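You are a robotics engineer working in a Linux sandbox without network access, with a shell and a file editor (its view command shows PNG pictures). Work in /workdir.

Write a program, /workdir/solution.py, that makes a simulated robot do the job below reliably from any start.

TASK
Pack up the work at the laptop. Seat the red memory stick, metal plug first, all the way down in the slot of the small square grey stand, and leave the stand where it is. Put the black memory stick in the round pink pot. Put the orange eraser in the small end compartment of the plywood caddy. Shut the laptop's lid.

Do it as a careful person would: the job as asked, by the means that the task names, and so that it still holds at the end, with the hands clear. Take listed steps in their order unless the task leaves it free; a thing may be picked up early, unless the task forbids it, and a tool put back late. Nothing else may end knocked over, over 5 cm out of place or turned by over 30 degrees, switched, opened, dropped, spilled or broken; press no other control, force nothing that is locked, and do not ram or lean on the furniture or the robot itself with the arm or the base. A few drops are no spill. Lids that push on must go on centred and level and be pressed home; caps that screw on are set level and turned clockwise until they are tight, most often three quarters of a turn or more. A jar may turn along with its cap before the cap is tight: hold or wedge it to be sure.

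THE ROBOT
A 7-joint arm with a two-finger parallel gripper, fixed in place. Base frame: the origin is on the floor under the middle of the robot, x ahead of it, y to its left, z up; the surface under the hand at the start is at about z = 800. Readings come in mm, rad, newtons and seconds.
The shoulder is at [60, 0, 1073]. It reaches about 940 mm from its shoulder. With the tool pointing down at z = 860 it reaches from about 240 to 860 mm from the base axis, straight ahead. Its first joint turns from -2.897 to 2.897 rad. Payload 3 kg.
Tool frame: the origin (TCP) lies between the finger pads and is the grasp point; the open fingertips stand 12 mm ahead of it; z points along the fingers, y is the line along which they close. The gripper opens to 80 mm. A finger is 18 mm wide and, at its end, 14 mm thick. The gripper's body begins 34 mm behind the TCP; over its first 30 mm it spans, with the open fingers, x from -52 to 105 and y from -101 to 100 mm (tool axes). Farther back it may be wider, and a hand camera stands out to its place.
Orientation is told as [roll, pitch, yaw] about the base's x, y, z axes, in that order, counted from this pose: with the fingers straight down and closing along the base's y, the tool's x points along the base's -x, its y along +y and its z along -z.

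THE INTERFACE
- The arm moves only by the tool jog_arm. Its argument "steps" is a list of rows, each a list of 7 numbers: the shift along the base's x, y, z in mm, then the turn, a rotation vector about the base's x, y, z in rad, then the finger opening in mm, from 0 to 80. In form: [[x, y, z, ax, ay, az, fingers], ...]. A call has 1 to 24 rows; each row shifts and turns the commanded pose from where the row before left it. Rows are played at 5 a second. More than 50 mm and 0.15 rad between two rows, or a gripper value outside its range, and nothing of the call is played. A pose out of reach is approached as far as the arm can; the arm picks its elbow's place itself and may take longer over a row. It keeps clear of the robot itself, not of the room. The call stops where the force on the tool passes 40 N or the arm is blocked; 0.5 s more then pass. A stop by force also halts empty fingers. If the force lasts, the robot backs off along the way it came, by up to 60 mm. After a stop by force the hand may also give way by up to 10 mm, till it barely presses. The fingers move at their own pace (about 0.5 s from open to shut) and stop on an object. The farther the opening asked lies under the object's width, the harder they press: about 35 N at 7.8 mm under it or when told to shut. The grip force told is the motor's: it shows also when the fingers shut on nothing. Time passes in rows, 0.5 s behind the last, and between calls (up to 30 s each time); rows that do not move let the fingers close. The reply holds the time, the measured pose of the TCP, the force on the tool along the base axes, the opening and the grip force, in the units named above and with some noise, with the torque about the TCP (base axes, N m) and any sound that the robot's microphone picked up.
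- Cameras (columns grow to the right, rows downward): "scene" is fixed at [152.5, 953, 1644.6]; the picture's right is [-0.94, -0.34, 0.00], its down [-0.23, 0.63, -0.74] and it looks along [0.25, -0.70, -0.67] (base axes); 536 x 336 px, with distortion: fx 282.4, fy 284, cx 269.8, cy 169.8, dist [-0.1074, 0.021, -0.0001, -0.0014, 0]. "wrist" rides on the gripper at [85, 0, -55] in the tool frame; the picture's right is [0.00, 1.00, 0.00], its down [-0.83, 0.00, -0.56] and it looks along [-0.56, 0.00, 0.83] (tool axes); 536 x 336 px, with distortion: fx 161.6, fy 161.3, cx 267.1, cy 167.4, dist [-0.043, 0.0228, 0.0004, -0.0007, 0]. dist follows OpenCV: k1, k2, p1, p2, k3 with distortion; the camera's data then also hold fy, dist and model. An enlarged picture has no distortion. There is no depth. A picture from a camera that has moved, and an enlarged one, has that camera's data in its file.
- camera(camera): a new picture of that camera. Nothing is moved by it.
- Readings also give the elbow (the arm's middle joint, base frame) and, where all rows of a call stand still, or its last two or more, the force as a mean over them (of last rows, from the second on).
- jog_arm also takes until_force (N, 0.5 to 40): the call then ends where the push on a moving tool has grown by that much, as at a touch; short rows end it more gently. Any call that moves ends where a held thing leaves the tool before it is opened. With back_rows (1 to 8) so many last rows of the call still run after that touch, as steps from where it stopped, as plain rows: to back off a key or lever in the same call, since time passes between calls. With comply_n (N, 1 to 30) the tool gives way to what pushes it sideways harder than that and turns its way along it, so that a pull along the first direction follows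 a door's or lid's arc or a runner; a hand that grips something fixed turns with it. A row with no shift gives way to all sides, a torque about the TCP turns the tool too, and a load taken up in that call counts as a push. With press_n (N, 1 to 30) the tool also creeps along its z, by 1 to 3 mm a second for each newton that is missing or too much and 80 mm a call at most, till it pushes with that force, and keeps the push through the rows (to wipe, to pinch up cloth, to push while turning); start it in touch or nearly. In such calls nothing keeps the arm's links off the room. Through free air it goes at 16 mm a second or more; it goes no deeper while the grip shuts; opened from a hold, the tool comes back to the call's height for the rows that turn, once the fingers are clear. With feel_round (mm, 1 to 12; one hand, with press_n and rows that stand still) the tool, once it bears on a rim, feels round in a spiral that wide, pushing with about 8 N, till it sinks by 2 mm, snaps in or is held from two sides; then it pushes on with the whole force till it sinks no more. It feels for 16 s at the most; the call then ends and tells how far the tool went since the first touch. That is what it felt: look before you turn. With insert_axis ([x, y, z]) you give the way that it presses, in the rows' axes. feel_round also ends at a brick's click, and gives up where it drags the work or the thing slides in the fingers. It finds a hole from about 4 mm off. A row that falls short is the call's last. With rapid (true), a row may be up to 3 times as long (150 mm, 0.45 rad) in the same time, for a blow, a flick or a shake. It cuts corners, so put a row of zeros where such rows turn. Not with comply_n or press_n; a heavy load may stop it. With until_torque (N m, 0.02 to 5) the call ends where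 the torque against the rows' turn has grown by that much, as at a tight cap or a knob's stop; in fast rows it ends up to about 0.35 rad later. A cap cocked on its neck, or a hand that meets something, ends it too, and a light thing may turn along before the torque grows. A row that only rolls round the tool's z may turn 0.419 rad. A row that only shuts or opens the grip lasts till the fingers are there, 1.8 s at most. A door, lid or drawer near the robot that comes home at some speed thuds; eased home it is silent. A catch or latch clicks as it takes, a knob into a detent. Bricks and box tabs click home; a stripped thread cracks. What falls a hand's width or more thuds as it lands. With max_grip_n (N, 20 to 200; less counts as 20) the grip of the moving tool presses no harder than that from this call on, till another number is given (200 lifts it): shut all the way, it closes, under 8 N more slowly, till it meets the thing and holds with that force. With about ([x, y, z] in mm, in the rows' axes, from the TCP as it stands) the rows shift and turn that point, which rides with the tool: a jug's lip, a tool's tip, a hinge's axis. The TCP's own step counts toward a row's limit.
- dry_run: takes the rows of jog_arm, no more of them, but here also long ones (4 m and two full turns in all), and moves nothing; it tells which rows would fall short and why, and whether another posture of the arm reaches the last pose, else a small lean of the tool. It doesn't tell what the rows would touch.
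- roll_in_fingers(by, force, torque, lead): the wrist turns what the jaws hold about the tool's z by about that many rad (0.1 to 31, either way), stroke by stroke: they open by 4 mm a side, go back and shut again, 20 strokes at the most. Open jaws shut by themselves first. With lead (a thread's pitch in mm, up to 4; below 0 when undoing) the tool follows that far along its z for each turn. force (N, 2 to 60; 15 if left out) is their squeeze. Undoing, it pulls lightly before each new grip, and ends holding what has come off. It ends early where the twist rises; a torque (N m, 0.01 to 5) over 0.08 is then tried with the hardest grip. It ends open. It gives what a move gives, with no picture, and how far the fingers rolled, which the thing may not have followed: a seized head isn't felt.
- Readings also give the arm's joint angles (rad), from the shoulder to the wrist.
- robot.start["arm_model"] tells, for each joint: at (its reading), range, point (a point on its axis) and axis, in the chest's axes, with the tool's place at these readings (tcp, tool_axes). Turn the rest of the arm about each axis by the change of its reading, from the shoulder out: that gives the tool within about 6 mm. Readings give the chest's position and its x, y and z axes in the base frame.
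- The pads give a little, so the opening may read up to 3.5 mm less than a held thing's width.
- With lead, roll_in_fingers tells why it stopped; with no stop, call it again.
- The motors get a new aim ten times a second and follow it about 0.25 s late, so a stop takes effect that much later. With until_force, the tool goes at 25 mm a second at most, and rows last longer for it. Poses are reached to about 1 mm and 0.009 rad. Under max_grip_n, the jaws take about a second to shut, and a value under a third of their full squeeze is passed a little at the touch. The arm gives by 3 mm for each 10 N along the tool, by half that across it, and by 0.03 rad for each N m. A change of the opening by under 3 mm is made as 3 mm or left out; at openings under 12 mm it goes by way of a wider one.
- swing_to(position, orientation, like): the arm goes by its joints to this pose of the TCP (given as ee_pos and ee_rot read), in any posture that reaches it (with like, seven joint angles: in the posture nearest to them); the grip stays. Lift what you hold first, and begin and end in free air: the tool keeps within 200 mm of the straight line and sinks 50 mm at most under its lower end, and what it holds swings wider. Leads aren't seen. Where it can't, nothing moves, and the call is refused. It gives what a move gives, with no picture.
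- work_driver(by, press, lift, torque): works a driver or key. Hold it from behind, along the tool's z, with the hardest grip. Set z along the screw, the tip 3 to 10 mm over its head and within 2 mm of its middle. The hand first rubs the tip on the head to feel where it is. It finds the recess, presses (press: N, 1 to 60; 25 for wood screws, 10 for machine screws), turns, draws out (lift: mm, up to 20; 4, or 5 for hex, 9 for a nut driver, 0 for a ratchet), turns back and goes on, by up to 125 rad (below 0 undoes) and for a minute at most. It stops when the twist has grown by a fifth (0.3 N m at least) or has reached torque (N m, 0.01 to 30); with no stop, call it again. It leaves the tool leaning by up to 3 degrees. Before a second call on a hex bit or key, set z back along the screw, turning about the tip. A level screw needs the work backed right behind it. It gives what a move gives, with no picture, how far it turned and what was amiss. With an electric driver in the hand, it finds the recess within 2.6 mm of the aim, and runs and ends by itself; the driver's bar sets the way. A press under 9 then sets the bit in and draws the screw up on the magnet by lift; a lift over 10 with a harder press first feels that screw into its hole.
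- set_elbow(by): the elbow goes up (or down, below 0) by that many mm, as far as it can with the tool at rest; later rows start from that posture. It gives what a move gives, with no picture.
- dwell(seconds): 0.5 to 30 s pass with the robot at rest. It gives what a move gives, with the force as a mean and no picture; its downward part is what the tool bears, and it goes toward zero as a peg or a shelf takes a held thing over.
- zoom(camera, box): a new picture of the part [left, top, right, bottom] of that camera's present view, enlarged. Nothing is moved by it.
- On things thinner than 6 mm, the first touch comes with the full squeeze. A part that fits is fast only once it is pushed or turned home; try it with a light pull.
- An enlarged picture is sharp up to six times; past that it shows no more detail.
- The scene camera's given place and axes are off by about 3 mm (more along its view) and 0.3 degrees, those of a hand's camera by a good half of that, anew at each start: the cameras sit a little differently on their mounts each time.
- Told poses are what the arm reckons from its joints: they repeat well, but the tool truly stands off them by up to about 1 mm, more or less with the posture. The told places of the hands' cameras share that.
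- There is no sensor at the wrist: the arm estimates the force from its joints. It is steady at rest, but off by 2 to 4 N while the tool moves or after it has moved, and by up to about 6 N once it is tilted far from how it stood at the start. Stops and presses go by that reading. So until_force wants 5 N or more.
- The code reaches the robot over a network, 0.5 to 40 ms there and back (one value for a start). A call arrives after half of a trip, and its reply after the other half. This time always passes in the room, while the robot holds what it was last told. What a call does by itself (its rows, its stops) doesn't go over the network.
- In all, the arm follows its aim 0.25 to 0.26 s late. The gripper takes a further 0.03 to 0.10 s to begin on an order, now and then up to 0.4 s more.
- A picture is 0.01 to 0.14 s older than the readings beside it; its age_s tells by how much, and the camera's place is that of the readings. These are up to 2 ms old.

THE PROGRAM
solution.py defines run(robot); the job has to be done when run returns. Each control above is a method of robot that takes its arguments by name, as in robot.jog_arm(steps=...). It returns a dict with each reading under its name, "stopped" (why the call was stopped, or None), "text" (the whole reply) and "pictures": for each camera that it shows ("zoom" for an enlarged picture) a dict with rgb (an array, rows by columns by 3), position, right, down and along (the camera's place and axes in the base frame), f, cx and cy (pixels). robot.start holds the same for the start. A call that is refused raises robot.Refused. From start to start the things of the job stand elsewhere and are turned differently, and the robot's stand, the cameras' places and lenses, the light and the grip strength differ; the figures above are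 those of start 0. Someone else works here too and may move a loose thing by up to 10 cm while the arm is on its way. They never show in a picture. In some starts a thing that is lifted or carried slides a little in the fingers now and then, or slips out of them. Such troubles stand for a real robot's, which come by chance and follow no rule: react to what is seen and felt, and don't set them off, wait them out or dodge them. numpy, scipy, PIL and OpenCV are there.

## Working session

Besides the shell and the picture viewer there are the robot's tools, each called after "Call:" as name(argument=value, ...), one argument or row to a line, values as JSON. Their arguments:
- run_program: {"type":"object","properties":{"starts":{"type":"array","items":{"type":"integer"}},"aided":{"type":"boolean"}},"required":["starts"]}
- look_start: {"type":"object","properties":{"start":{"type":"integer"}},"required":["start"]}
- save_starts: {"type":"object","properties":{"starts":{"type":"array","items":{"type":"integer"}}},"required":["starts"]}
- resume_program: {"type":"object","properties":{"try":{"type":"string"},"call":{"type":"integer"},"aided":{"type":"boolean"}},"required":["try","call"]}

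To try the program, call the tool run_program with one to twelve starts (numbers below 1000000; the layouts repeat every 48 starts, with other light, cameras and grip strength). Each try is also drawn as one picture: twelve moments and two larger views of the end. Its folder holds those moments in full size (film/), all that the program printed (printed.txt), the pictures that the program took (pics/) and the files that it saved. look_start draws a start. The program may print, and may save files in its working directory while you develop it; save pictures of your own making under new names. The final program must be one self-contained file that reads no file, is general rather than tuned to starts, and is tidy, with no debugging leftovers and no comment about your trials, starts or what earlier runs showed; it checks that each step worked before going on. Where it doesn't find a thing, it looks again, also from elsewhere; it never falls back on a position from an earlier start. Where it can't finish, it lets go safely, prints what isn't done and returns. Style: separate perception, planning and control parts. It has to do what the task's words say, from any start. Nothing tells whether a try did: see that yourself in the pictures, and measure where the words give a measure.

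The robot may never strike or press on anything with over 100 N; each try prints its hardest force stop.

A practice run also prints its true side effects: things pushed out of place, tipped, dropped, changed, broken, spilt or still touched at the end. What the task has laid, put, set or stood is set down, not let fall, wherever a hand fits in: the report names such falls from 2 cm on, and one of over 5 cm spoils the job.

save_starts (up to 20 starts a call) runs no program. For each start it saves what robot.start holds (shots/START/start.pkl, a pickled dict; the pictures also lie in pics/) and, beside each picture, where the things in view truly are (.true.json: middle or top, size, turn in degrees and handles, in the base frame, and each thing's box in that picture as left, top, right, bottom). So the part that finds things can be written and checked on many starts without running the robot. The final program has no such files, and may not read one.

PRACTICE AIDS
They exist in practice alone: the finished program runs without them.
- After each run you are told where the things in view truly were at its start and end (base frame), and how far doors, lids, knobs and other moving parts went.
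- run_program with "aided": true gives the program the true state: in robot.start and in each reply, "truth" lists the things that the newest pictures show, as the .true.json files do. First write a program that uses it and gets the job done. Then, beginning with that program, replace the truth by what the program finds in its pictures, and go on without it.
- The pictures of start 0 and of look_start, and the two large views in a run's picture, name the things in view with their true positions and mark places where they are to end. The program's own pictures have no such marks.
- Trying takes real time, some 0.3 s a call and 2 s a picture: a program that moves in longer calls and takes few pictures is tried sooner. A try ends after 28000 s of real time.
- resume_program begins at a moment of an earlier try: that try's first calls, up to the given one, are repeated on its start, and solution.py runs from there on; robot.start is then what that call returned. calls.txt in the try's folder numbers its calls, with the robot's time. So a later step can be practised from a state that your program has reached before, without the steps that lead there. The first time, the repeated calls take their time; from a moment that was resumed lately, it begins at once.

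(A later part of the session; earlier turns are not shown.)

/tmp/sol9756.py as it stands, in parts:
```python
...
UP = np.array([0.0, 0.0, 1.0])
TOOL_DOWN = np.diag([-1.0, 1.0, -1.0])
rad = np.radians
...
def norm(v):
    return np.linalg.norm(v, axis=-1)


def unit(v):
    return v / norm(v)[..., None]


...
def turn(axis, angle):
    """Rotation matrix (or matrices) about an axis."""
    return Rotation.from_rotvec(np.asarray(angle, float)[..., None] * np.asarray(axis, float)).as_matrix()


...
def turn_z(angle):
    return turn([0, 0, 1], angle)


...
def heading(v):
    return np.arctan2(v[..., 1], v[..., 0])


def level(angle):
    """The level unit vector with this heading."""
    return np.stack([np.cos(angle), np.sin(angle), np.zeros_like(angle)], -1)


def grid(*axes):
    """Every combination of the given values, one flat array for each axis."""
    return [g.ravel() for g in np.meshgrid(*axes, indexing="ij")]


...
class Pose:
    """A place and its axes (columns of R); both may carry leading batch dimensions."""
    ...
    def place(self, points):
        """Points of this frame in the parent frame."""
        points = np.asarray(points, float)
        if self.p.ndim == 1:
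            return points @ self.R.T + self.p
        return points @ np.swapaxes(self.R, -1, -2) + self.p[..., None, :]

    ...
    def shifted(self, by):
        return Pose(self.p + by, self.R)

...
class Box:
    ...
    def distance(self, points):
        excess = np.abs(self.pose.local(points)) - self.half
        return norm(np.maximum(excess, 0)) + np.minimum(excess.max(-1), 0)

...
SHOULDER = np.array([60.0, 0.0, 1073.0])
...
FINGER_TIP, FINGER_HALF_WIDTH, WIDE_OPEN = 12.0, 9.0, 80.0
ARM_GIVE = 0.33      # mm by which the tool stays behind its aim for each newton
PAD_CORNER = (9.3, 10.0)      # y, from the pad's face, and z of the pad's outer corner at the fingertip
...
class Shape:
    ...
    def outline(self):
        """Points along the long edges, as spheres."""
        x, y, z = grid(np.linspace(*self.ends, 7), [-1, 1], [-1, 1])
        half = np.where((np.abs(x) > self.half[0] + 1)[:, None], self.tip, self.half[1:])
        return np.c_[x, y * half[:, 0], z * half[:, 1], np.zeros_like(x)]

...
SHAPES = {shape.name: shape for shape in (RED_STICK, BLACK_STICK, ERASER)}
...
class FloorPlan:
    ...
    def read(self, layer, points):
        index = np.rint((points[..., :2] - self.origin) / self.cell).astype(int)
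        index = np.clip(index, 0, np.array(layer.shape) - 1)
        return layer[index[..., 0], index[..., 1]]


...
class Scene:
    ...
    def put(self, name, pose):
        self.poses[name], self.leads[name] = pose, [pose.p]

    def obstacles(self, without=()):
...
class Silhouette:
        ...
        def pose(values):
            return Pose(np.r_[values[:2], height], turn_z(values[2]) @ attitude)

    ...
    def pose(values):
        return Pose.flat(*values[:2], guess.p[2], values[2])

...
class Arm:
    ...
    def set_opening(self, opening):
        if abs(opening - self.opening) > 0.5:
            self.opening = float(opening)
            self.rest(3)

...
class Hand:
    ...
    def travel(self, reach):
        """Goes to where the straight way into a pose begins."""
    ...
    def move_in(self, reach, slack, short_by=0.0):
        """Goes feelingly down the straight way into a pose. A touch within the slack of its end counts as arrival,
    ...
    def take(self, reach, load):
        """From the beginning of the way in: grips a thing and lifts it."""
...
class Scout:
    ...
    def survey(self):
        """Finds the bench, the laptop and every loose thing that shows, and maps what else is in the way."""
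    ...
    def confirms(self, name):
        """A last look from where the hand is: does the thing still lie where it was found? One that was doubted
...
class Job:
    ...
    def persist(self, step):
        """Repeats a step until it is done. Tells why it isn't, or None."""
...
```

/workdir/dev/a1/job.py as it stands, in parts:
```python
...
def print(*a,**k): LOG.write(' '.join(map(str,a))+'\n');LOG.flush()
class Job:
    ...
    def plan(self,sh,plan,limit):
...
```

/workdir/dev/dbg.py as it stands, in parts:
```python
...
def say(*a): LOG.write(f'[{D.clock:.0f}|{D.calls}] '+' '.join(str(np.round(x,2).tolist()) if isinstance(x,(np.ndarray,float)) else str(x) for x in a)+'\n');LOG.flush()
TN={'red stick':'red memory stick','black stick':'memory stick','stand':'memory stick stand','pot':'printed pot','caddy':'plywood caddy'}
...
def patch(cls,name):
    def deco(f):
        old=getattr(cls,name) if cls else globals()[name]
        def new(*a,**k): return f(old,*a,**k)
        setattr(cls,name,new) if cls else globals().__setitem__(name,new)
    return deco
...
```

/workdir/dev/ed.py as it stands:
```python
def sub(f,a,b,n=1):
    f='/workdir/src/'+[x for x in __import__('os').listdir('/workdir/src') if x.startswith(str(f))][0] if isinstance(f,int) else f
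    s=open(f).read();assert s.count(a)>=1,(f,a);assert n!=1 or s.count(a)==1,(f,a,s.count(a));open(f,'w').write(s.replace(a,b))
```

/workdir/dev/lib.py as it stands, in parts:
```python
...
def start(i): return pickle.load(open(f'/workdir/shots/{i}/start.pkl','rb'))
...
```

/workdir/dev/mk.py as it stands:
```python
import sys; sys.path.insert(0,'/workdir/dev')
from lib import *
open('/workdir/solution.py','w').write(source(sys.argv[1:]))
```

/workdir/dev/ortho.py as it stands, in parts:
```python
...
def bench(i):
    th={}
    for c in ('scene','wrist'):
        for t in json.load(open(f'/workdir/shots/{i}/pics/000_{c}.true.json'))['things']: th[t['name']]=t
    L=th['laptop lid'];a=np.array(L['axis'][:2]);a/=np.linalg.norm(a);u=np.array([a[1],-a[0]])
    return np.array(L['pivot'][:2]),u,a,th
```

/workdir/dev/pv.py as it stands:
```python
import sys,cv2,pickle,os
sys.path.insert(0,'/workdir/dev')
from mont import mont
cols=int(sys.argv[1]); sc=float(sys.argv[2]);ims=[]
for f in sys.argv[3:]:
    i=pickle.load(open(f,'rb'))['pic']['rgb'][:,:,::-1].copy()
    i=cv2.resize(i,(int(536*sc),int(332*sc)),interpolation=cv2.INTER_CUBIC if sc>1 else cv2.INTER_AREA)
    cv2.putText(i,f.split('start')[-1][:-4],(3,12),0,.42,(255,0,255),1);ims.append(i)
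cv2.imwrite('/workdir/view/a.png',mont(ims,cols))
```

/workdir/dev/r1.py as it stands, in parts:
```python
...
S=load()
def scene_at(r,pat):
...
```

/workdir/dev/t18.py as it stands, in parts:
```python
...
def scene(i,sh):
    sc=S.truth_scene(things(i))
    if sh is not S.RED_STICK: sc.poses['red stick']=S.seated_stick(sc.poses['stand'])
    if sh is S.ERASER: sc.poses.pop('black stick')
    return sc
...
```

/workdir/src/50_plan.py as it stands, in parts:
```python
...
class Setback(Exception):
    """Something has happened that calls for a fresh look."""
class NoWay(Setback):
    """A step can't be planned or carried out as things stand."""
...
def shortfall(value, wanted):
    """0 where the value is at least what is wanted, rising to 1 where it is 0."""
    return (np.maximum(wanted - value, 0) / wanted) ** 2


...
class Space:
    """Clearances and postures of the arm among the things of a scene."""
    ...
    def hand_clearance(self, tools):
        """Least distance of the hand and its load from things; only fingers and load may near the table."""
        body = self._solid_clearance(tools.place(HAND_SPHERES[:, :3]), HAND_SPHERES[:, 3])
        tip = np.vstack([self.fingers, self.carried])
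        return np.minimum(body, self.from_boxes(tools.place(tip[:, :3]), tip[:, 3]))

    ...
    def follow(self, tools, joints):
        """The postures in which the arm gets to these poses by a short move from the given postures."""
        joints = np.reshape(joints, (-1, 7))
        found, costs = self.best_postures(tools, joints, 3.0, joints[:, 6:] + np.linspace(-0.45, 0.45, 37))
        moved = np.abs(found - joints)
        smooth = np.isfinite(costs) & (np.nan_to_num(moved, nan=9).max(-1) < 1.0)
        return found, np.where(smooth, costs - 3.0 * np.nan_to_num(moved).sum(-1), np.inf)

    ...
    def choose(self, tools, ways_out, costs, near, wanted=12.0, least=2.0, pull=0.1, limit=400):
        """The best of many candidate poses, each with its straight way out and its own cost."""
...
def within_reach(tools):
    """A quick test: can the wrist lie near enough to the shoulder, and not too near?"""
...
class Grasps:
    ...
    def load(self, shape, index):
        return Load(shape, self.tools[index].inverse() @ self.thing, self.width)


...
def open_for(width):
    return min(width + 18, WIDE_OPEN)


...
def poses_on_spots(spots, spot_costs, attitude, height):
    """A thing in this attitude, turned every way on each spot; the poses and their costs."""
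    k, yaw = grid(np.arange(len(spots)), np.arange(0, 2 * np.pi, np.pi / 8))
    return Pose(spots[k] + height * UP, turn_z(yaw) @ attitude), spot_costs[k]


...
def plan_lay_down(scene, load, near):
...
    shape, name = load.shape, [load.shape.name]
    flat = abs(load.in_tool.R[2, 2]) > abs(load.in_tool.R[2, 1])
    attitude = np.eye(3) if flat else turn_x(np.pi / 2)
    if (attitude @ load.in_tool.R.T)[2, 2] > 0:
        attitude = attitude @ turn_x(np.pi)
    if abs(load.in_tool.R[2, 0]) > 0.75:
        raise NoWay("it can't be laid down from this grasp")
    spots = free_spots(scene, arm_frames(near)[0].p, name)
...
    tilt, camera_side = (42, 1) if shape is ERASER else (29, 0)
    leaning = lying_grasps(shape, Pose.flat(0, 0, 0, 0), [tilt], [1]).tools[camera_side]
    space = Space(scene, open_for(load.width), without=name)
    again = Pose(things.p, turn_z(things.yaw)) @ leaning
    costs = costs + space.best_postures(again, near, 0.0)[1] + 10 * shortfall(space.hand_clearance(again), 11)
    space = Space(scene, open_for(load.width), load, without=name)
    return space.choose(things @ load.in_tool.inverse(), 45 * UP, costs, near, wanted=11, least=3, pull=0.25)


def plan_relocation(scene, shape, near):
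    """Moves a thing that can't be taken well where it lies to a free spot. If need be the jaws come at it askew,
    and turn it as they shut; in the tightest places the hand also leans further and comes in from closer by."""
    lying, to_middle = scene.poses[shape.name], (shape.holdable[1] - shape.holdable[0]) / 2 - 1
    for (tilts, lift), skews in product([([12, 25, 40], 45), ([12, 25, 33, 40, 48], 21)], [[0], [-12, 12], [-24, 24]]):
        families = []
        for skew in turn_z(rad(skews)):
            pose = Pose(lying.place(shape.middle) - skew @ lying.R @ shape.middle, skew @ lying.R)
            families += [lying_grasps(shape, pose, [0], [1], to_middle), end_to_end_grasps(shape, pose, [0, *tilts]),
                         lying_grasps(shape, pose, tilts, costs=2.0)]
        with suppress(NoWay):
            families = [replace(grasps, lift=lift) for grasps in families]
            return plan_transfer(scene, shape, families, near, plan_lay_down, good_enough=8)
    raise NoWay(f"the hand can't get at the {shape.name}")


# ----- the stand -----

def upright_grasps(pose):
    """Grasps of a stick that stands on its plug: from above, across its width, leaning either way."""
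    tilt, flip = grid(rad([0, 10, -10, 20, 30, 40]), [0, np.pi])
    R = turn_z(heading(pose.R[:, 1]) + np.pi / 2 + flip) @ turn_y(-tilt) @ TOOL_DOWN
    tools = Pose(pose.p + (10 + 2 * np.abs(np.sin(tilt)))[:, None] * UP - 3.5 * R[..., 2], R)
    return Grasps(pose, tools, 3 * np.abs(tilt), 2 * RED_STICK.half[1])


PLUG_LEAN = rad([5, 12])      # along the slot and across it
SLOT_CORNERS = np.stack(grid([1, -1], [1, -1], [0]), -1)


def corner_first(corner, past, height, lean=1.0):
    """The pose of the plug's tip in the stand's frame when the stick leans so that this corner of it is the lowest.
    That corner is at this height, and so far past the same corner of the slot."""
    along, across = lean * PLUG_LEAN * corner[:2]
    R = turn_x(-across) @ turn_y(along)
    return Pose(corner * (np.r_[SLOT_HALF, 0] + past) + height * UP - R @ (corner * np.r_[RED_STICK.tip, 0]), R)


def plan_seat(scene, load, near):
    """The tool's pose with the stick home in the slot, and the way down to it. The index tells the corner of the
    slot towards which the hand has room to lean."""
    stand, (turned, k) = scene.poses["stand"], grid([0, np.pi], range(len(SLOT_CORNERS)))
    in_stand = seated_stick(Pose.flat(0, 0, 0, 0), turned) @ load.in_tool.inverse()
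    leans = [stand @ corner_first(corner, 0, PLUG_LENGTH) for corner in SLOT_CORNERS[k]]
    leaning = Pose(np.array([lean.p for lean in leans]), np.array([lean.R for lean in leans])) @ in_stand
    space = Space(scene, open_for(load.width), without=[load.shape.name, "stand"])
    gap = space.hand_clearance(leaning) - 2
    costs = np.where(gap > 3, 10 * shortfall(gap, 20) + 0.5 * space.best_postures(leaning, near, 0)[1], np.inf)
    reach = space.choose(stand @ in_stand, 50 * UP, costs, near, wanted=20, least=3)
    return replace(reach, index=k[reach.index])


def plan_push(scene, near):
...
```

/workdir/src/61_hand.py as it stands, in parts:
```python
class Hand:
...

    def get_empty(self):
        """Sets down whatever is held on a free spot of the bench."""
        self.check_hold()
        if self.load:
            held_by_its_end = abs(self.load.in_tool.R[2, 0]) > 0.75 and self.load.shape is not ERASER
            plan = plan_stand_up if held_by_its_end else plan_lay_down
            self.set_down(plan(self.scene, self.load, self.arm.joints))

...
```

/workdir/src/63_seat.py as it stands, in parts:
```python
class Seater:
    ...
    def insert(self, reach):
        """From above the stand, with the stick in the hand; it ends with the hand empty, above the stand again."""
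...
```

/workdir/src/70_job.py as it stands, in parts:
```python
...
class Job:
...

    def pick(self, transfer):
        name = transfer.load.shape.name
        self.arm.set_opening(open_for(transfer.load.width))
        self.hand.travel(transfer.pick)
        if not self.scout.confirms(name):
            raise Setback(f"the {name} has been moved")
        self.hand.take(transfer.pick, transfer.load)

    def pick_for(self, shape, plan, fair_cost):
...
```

```bash
cd /workdir && python3 - <<'EOF'
import sys; sys.path.insert(0,'dev')
from ed import *
sub(50,'''    """Where and how to lay the thing down so that it is easy to take again with a leaning hand."""
''','''    """Where and how to lay the thing down so that it is easy to take again with a leaning hand. It comes down
    a little askew, as a corner meets the bench more softly than a flat face."""
''')
sub(50,'''    things, costs = poses_on_spots(*spots, attitude, shape.half[2 if flat else 1])
''','''    things, costs = poses_on_spots(*spots, turn([1, 1, 0], rad(2.5)) @ attitude, shape.half[2 if flat else 1] + 1)
''')
EOF
python3 dev/mk.py truth.py dbg.py; cat dev/r1.py dev/t20.py; echo; for f in runs/0{29,31,32,33,38,39,41}_*/log.txt; do n=$(grep -c "eraser slipped" $f); [ $n -gt 0 ] && echo -n "$(dirname $f | cut -c6-):$n:$(grep -c thud $f) "; done; echo; ls -d runs/0{29,31,32,33,38,39,41}_* | wc -l; python3 dev/pv.py 2 1.2 runs/041_start120/v047*.pkl runs/041_start120/v048*.pkl
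```

```text
import sys;sys.path.insert(0,'/workdir/dev')
from lib import *
import numpy as np,time
np.set_printoptions(suppress=True,precision=2,linewidth=200)
S=load()
def scene_at(r,pat):
    f=sorted(glob.glob(r+'/'+pat))[0]
    last=sample(S,f);views=[]
    for g in sorted(glob.glob(r+'/v0[01]*sweep*'))[:8]:
        views.append(sample(S,g))
    d=pickle.load(open(sorted(glob.glob(r+'/v*inspect_red*'))[1],'rb'))
    sc=S.Scene()
    for n,(p,R) in d['poses'].items(): sc.put(n,S.Pose(p,R))
    sc.plan,sc.wall_fittings=S.map_bench(views,sc),S.map_wall(views,sc)
    sc.poses.clear()
    for n,(p,R) in last.d['poses'].items(): sc.put(n,S.Pose(p,R))
    return sc,last
if __name__=='__main__':
    sc,last=scene_at('/workdir/runs/031_start34','v103*')
    print({n:p.p for n,p in sc.poses.items()})
    near=np.array([0.66,0.37,0.02,2.34,-0.94,0.94,0.])
    t=S.plan_eraser_into_caddy(sc,near)
    del sc.poses['eraser']
    sp=S.Space(sc,21,t.load)
    print(t.pick.joints,t.place.joints,t.place.way_out,t.place.entry.p,t.place.tool.R[:,2])
    ends=np.array([t.pick.joints,t.place.joints])
    print(sp._transit_clearance(ends))
    q=ends[1:];tools=S.arm_frames(q)[0];hand=np.vstack([S.HAND_SPHERES,sp.fingers,sp.carried]);c=tools.place(hand[:,:3])
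    print('solid',sp._solid_clearance(c,hand[:,3]),'arm',sp._arm_clearance(q),'boxes',sp.from_boxes(c,hand[:,3]),[ (sp._from_clutter(c,hand[:,3],*l),l[1]) for l in sp.plan.layers])
    R=sp._retreats(ends[1]);print(len(R),sp._transit_clearance(np.array(R)))
    for w in (25,14,8):
        t0=time.time();print(w,sp._search_route(*ends,w),time.time()-t0)
from t18 import *
from r1 import scene_at
import r1
sc,last=scene_at('/workdir/runs/038_start87','v047*');t0=time.time()
t=r1.S.plan_relocation(sc,r1.S.BLACK_STICK,np.array([0.87,0.26,-0.15,2.1,0,1.86,-0.34]));print(t.pick.cost,t.place.cost,t.pick.clearance,time.time()-t0)
B=pickle.load(open('/tmp/hard0.pkl','rb'))+pickle.load(open('/tmp/hard1.pkl','rb'));o=[]
for i,n,kind,p,Rm,d in B:
    sh=S.SHAPES[n];sc=scene(i,sh);sc.poses[n]=S.Pose(p,Rm);q=np.array(start(i)['joint angles']);t0=time.time()
    try: t=S.plan_relocation(sc,sh,q);o.append(f'{t.cost:.0f}({time.time()-t0:.0f}s)')
    except S.NoWay: o.append(f'-({time.time()-t0:.0f}s)')
print(*o)

031_start28:1:0 031_start34:1:3 031_start35:1:0 031_start36:4:0 032_start28:1:0 032_start58:1:1 038_start0:2:0 038_start64:1:0 038_start74:1:1 038_start87:2:1 039_start101:1:0 039_start64:1:1 041_start111:1:1 041_start120:1:1 
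84
```

View /workdir/view/a.png

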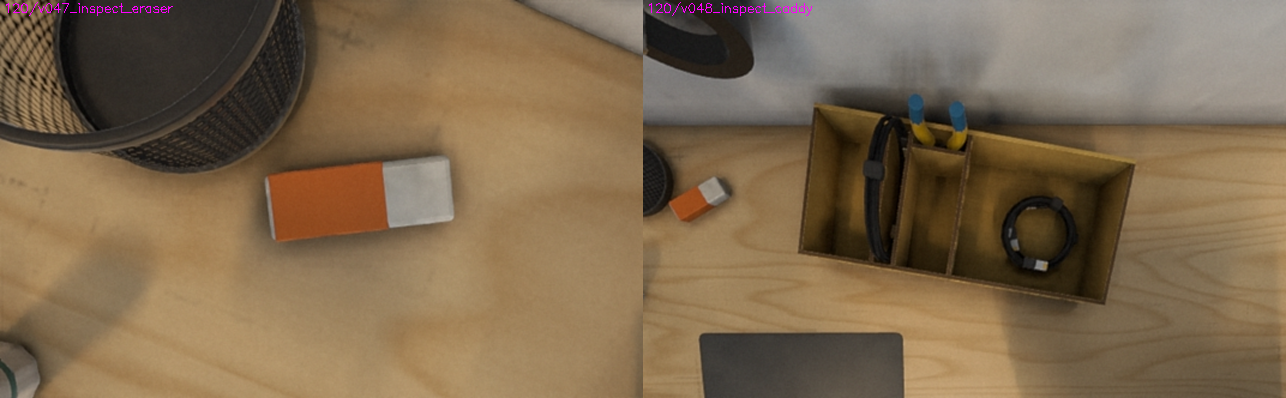

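```bash
cd /workdir && export OMP_NUM_THREADS=1 OPENBLAS_NUM_THREADS=1 && cat dev/t18.py | head -40; ls /tmp/hard*.pkl; python3 - <<'EOF'
import sys; sys.path.insert(0,'dev')
from ed import *
sub(50,'''    raise NoWay(f"the hand can't get at the {shape.name}")


# ----- the stand -----
''','''    raise NoWay(f"the hand can't get at the {shape.name}")


def drag_shifts(scene, shape):
    """Shifts by which a lying thing can be slid into more open space, the best first."""
    corners = scene.poses[shape.name].place(shape.outline()[:, :3])
    towards, length = grid(np.arange(24) * np.pi / 12, [40, 75, 110])
    shifts = length[:, None] * level(towards)
    swept = corners + (np.linspace(0, 1, 9)[:, None, None] * shifts)[:, :, None]
    gaps = [box.distance(swept) for box in scene.obstacles([shape.name])]
    gaps = np.min(gaps + [scene.plan.read(scene.plan.layers[0][0], swept)], 0).min(-1)
    gain = np.minimum(gaps[-1], 70) - gaps[0] + 0.4 * (norm(corners[0] - SHOULDER) - norm(swept[-1, :, 0] - SHOULDER))
    gain[gaps.min(0) < np.minimum(gaps[0], 8) - 4] = 0
    return shifts[np.argsort(-gain)[:min((gain > 8).sum(), 12)]]


def plan_drag(scene, shape, near):
    """For a thing that lies too tight for any grasp: a fingertip on its top, and the shift that draws it out."""
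    box, space = shape.box(scene.poses[shape.name]), Space(scene, 0, without=[shape.name])
    top = np.r_[box.pose.p[:2], box.corners()[:, 2].max()]
    outward = heading(top - SHOULDER) + rad(np.arange(-90, 91, 22.5))
    yaw, towards, lean = grid(np.arange(16) * np.pi / 8, outward, rad([8, 20, 32, 44, 54, 62]))
    R = turn(level(towards - np.pi / 2), lean) @ turn_z(yaw) @ TOOL_DOWN
    tips = np.stack(grid([-FINGER_HALF_WIDTH, FINGER_HALF_WIDTH], [-PAD_CORNER[0], PAD_CORNER[0]], [FINGER_TIP]), -1)
    lowest = tips[(tips @ R[:, 2].T).argmin(0)]
    tools = Pose(top - (R @ lowest[..., None])[..., 0], R)
    tools = tools[within_reach(tools) & (space.hand_clearance(tools) > 3)]
    for shift in drag_shifts(scene, shape) if len(tools.p) else ():
        gap = np.min([space.hand_clearance(tools.shifted(share * shift)) for share in np.linspace(0.15, 1, 6)], 0)
        costs = np.where(gap > 3, 10 * shortfall(gap, 11) + 3 * (1 + tools.R[:, 2, 2]), np.inf)
        with suppress(NoWay):
            reach = space.choose(tools, 25 * unit(UP - 0.6 * tools.R[..., 2]), costs, near, wanted=11, least=3)
            if np.isfinite(space.follow(tools[[reach.index]].shifted(shift), reach.joints)[1][0]):
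                return reach, shift
    raise NoWay(f"the hand can't get at the {shape.name}")


# ----- the stand -----
''')
EOF
cat > dev/t21.py <<'EOF'
from t18 import *
from r1 import scene_at
import r1
sc,last=scene_at('/workdir/runs/041_start120','v049*');t0=time.time();Q=r1.S
print(sc.poses['eraser'].p,Q.drag_shifts(sc,Q.ERASER))
try:
    r,sh=Q.plan_drag(sc,Q.ERASER,np.array([0.87,0.26,-0.15,2.1,0,1.86,-0.34]));print(r.cost,r.clearance,r.tool.R[:,2],sh,time.time()-t0)
except Q.NoWay as e: print(e)
B=pickle.load(open('/tmp/hard0.pkl','rb'))+pickle.load(open('/tmp/hard1.pkl','rb'));o=[]
for i,n,kind,p,Rm,d in B:
    sh=S.SHAPES[n];sc=scene(i,sh);sc.poses[n]=S.Pose(p,Rm);q=np.array(start(i)['joint angles']);t0=time.time();s=''
    for k in range(4):
        try: t=S.plan_relocation(sc,sh,q);s+='G';break
        except S.NoWay: pass
        try: r,shift=S.plan_drag(sc,sh,q);s+='d';sc.poses[n]=sc.poses[n].shifted(shift)
        except S.NoWay: s+='-%d'%len(S.drag_shifts(sc,sh));break
    o.append(s)
print(*o)
EOF
cd dev && time python3 t21.py
```

```text
from lib import *; S=load(); import numpy as np,time
def scene(i,sh):
    sc=S.truth_scene(things(i))
    if sh is not S.RED_STICK: sc.poses['red stick']=S.seated_stick(sc.poses['stand'])
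    if sh is S.ERASER: sc.poses.pop('black stick')
    return sc
def sample_cases(i):
    rng=np.random.default_rng(100+i)
    for sh,dest,kind,N in ((S.RED_STICK,'stand','drop',25),(S.BLACK_STICK,'pot','drop',25),(S.ERASER,'caddy','drop',25),(S.ERASER,'caddy','moved',25)):
        sc=scene(i,sh);a=sc.poses[sh.name];b=sc.poses[dest].p if dest!='caddy' else sc.poses[dest].place([115,0,0]);bx=sc.obstacles([sh.name]);n=0
        while n<N:
            p=a.p+rng.random()*(b-a.p)+rng.normal(0,35,3) if kind=='drop' else a.p+rng.uniform(50,100)*S.level(np.array(rng.uniform(0,6.28)))
            pose=S.Pose.flat(p[0],p[1],800+sh.half[2],rng.uniform(0,6.28) if kind=='drop' else a.yaw);pts=pose.place(sh.outline()[:,:3])
            d=min(x.distance(pts).min() for x in bx)
            if d<1 or np.linalg.norm((p-sc.poses['pot'].p)[:2])<25 or sc.poses['bench'].local(p)[0]<-715: continue
            if -150<sc.poses['caddy'].local(p)[0]<150 and abs(sc.poses['caddy'].local(p)[1])<69: continue
            n+=1;sc.poses[sh.name]=pose
            yield sc,sh,kind,d
def can_pick(sc,sh,q):
    lying,to_middle=sc.poses[sh.name],(sh.holdable[1]-sh.holdable[0])/2-1
    for skew in S.turn_z(S.rad([0,-12,12,-24,24])):
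        pose=S.Pose(lying.place(sh.middle)-skew@lying.R@sh.middle,skew@lying.R)
        for g in (S.lying_grasps(sh,pose,[0],[1],to_middle),S.end_to_end_grasps(sh,pose),S.lying_grasps(sh,pose,[12,25,42])):
            try: S.Space(sc,S.open_for(g.width),without=[sh.name]).choose(g.tools,S.pick_way_out(g.tools),0,q,wanted=11,least=3);return True
            except S.NoWay: pass
    return False
if __name__=='__main__':
    bad=[];tot=0
    for i in map(int,sys.argv[2:]):
        q=np.array(start(i)['joint angles'])
        for sc,sh,kind,d in sample_cases(i):
            tot+=1
            if not can_pick(sc,sh,q): p=sc.poses[sh.name];bad.append((i,sh.name,kind,p.p,p.R,d))
    pickle.dump(bad,open(sys.argv[1],'wb'));print(len(bad),tot)
    import collections;print(collections.Counter((b[1],b[2]) for b in bad))
/tmp/hard0.pkl
/tmp/hard1.pkl
[493.22 798.54 806.  ] [[ -55.    -95.26    0.  ]
 [ -77.78  -77.78    0.  ]
 [ -95.26  -55.      0.  ]
 [ -37.5   -64.95    0.  ]
 [ -53.03  -53.03    0.  ]
 [-106.25  -28.47    0.  ]
 [ -28.47 -106.25    0.  ]
 [ -19.41  -72.44    0.  ]
 [ -64.95  -37.5     0.  ]
 [  -0.    -75.      0.  ]
 [ -10.35  -38.64    0.  ]
 [  -0.    -40.      0.  ]]
10.609227954513575 11.138117278951881 [ 0.39  0.71 -0.59] [-55.   -95.26   0.  ] 0.1727128028869629
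dG dG dG dG dG dG dG -12 -12 -12 G -12 -12 -12 G G G -12 dG -12 dG dG dG dG G -12 -12 -12 -12 -12 -12 -3 G -8 -12 dG dG dG dG -12 -12 G G G G dG dG dG dG dG dG dG dG dG G
real	1m51.751s
user	1m48.745s
sys	0m1.136s
```

```bash
cd /workdir && python3 - <<'EOF'
import sys; sys.path.insert(0,'dev')
from ed import *
sub(61,'''    def get_empty(self):
''','''    def drag(self, name, reach, shift):
        """From the beginning of the way in: presses a fingertip on a thing and draws it over the bench."""
        if self.move_in(reach, slack=8, short_by=4):
            self.arm.shift(-10 * UP, step=1, until_force=6)
        self.arm.shift(-6 * ARM_GIVE * UP)
        touched, pose = self.arm.tool.p, self.scene.poses[name]
        self.arm.shift(shift, step=5, until_force=20)
        self.scene.put(name, pose.shifted((self.arm.tool.p - touched) * [1, 1, 0]))
        self.scene.leads[name].append(pose.p)
        self.arm.shift(reach.way_out)

    def get_empty(self):
''')
sub(70,'''    def pick(self, transfer):
        name = transfer.load.shape.name
        self.arm.set_opening(open_for(transfer.load.width))
        self.hand.travel(transfer.pick)
        if not self.scout.confirms(name):
            raise Setback(f"the {name} has been moved")
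        self.hand.take(transfer.pick, transfer.load)
''','''    def approach(self, name, reach, opening):
        self.arm.set_opening(opening)
        self.hand.travel(reach)
        if not self.scout.confirms(name):
            raise Setback(f"the {name} has been moved")

    def pick(self, transfer):
        self.approach(transfer.load.shape.name, transfer.pick, open_for(transfer.load.width))
        self.hand.take(transfer.pick, transfer.load)

    def draw_out(self, shape):
        reach, shift = plan_drag(self.scene, shape, self.arm.joints)
        self.approach(shape.name, reach, 0)
        self.hand.drag(shape.name, reach, shift)
''')
sub(70,'''            raise NoWay(f"the hand can't get at the {shape.name}")
        self.pick(relocation or transfer)
''','''            self.draw_out(shape)
            return None
        self.pick(relocation or transfer)
''')
EOF
cat >> dev/dbg.py <<'EOF'
@patch(Hand,'drag')
def _(old,self,name,reach,shift):
    D.busy.add(TN.get(name,name));p=self.scene.poses[name].p;old(self,name,reach,shift);say('DRAG',name,p,shift,'cost',reach.cost,'went',self.scene.poses[name].p-p)
EOF
cat > dev/only_eraser.py <<'EOF'

def MAIN(job):
    job.scout.survey()
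    r=[job.persist(job.put_eraser),job.persist(job.shut_lid)]
    return [x for x in r if x]
EOF
python3 dev/mk.py truth.py dbg.py only_eraser.py
```

```text
(no output)
```

Call:
resume_program(
  try="041_start120",
  call=180,
  aided=true,
)

```text
start 120: the program ran to its end; ended at 481 s after 148 calls; force stops 0; side effects: eraser was let fall 2 cm into its place; picture: runs/046_start120/film.png
truly, at the start (base frame, mm): red memory stick middle [237.0, 323.0, 804.0], turned -45.0 degrees; memory stick stand middle [407.0, 234.0, 808.0], turned 70.0 degrees; memory stick middle [138.0, 393.0, 804.0], turned -45.0 degrees; printed pot middle [32.0, 591.0, 822.0], turned 173.0 degrees; eraser middle [479.0, 333.0, 806.0], turned 123.0 degrees; plywood caddy middle [695.0, 568.0, 833.0], turned 125.0 degrees; laptop lid middle [684.0, 209.0, 919.0], turned to 100.0 degrees (shut 0.0, open 125.0)
truly, at the end (base frame, mm): red memory stick middle [409.0, 235.0, 830.0], turned -110.0 degrees; memory stick stand middle [409.0, 235.0, 808.0], turned 70.0 degrees; memory stick middle [22.0, 598.0, 829.0], turned 57.0 degrees; printed pot middle [31.0, 592.0, 822.0], turned 173.0 degrees; eraser middle [626.0, 659.0, 810.0], turned -55.0 degrees; plywood caddy middle [695.0, 568.0, 833.0], turned 125.0 degrees; laptop lid middle [594.0, 119.0, 813.0], turned to -0.0 degrees (shut 0.0, open 125.0); laptop middle [594.0, 119.0, 805.0], turned -45.0 degrees
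truly, parts that move: laptop lid turns from 0 (shut) to 125 (open) degrees: 100 at the start, -0 to 100 on the way, -0 at the end; pliers handle turns from 0 (shut) to 28 (open) degrees: 0 at the start, 0 to 0 on the way, 0 at the end; spray cleaner trigger turns from 0 (shut) to 20 (open) degrees: -0 at the start, -0 to -0 on the way, -0 at the end
done
```

```bash
cd /workdir && sed -n '/plan_eraser_into_caddy/,$p' runs/046_start120/log.txt | cut -c1-170
```

```text
[360|82] plan_eraser_into_caddy NOWAY the hand has no room
[360|82] plan_relocation NOWAY the hand can't get at the eraser
[375|90] DRAG eraser [492.54, 798.97, 806.0] [-55.0, -95.26, 0.0] cost 10.16 went [-54.6, -94.4, 0.0]
[378|93] v033_inspect_caddy err [1.5, 2.3, 0.0] 1.1
[381|95] v034_inspect_eraser err [-0.0, 0.9, 0.0] 0.0
[381|95] plan_eraser_into_caddy cost 3+19 gaps 9 6 mid z 51
[381|95] plan_relocation cost 3+3 gaps 13 43 mid z 7
[405|107] let go eraser [0.29, -0.25, 1.42]
[414|113] v036_inspect_caddy err [1.6, 2.7, 0.0] 0.6
[418|116] v037_inspect_eraser err [1.0, 0.8, -2.0] -0.4
[418|116] plan_eraser_into_caddy cost 0+11 gaps 16 6 mid z 36
[439|127] let go eraser [-1.34, 0.04, 0.17]
[449|134] put_eraser DONE
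[453|137] v041_inspect_laptop_ err [2.7, 1.9, 0.0] -0.0 lid 99.0
[481|148] v042_inspect_laptop_ err [3.5, 1.6, 0.0] -0.2 lid 0.0
[481|148] shut_lid DONE
[481|148] END [] cpu 32.17
```

```bash
cd /workdir && python3 - <<'EOF'
import glob,re,pickle,numpy as np
for r in sorted(glob.glob('runs/0[234]*_start*')):
    if r[5:8] not in ('029','031','032','033','038','039','041'): continue
    L=open(r+'/log.txt').read().splitlines()
    P=[l for l in L if 'plan_eraser_into_caddy cost' in l]
    if not P: continue
    z=int(P[-1].split()[-1])
    G=[l for l in L if 'let go eraser' in l]
    f=sorted(glob.glob(r+'/v*sees_inside_eraser*'))
    dz=eval(G[-1].split('eraser')[1])[2] if G else 0
    if z+dz>43 and f:
        d=pickle.load(open(f[-1],'rb'));e=d['truth']['eraser']['centre'];c=d['poses']['caddy']
        print(r[5:],int(r.split('start')[1])%48,P[-1].split('caddy')[1],'dz',dz,'end',e[2]-800,'comp',(c[0]+115*c[1][:,0]).round()[:2])
EOF
```

```text
032_start50 2  cost 1+16 gaps 16 5 mid z 43 dz 0.12 end 10.0 comp [680. 555.]
032_start59 11  cost 2+24 gaps 36 4 mid z 55 dz -0.68 end 10.0 comp [ 902. -205.]
038_start11 11  cost 0+24 gaps 11 3 mid z 55 dz 0.6 end 35.0 comp [ 905. -204.]
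039_start98 2  cost 0+18 gaps 16 7 mid z 50 dz 0.31 end 35.0 comp [678. 553.]
```

```bash
cd /workdir && python3 dev/mk.py truth.py dbg.py
```

```text
(no output)
```

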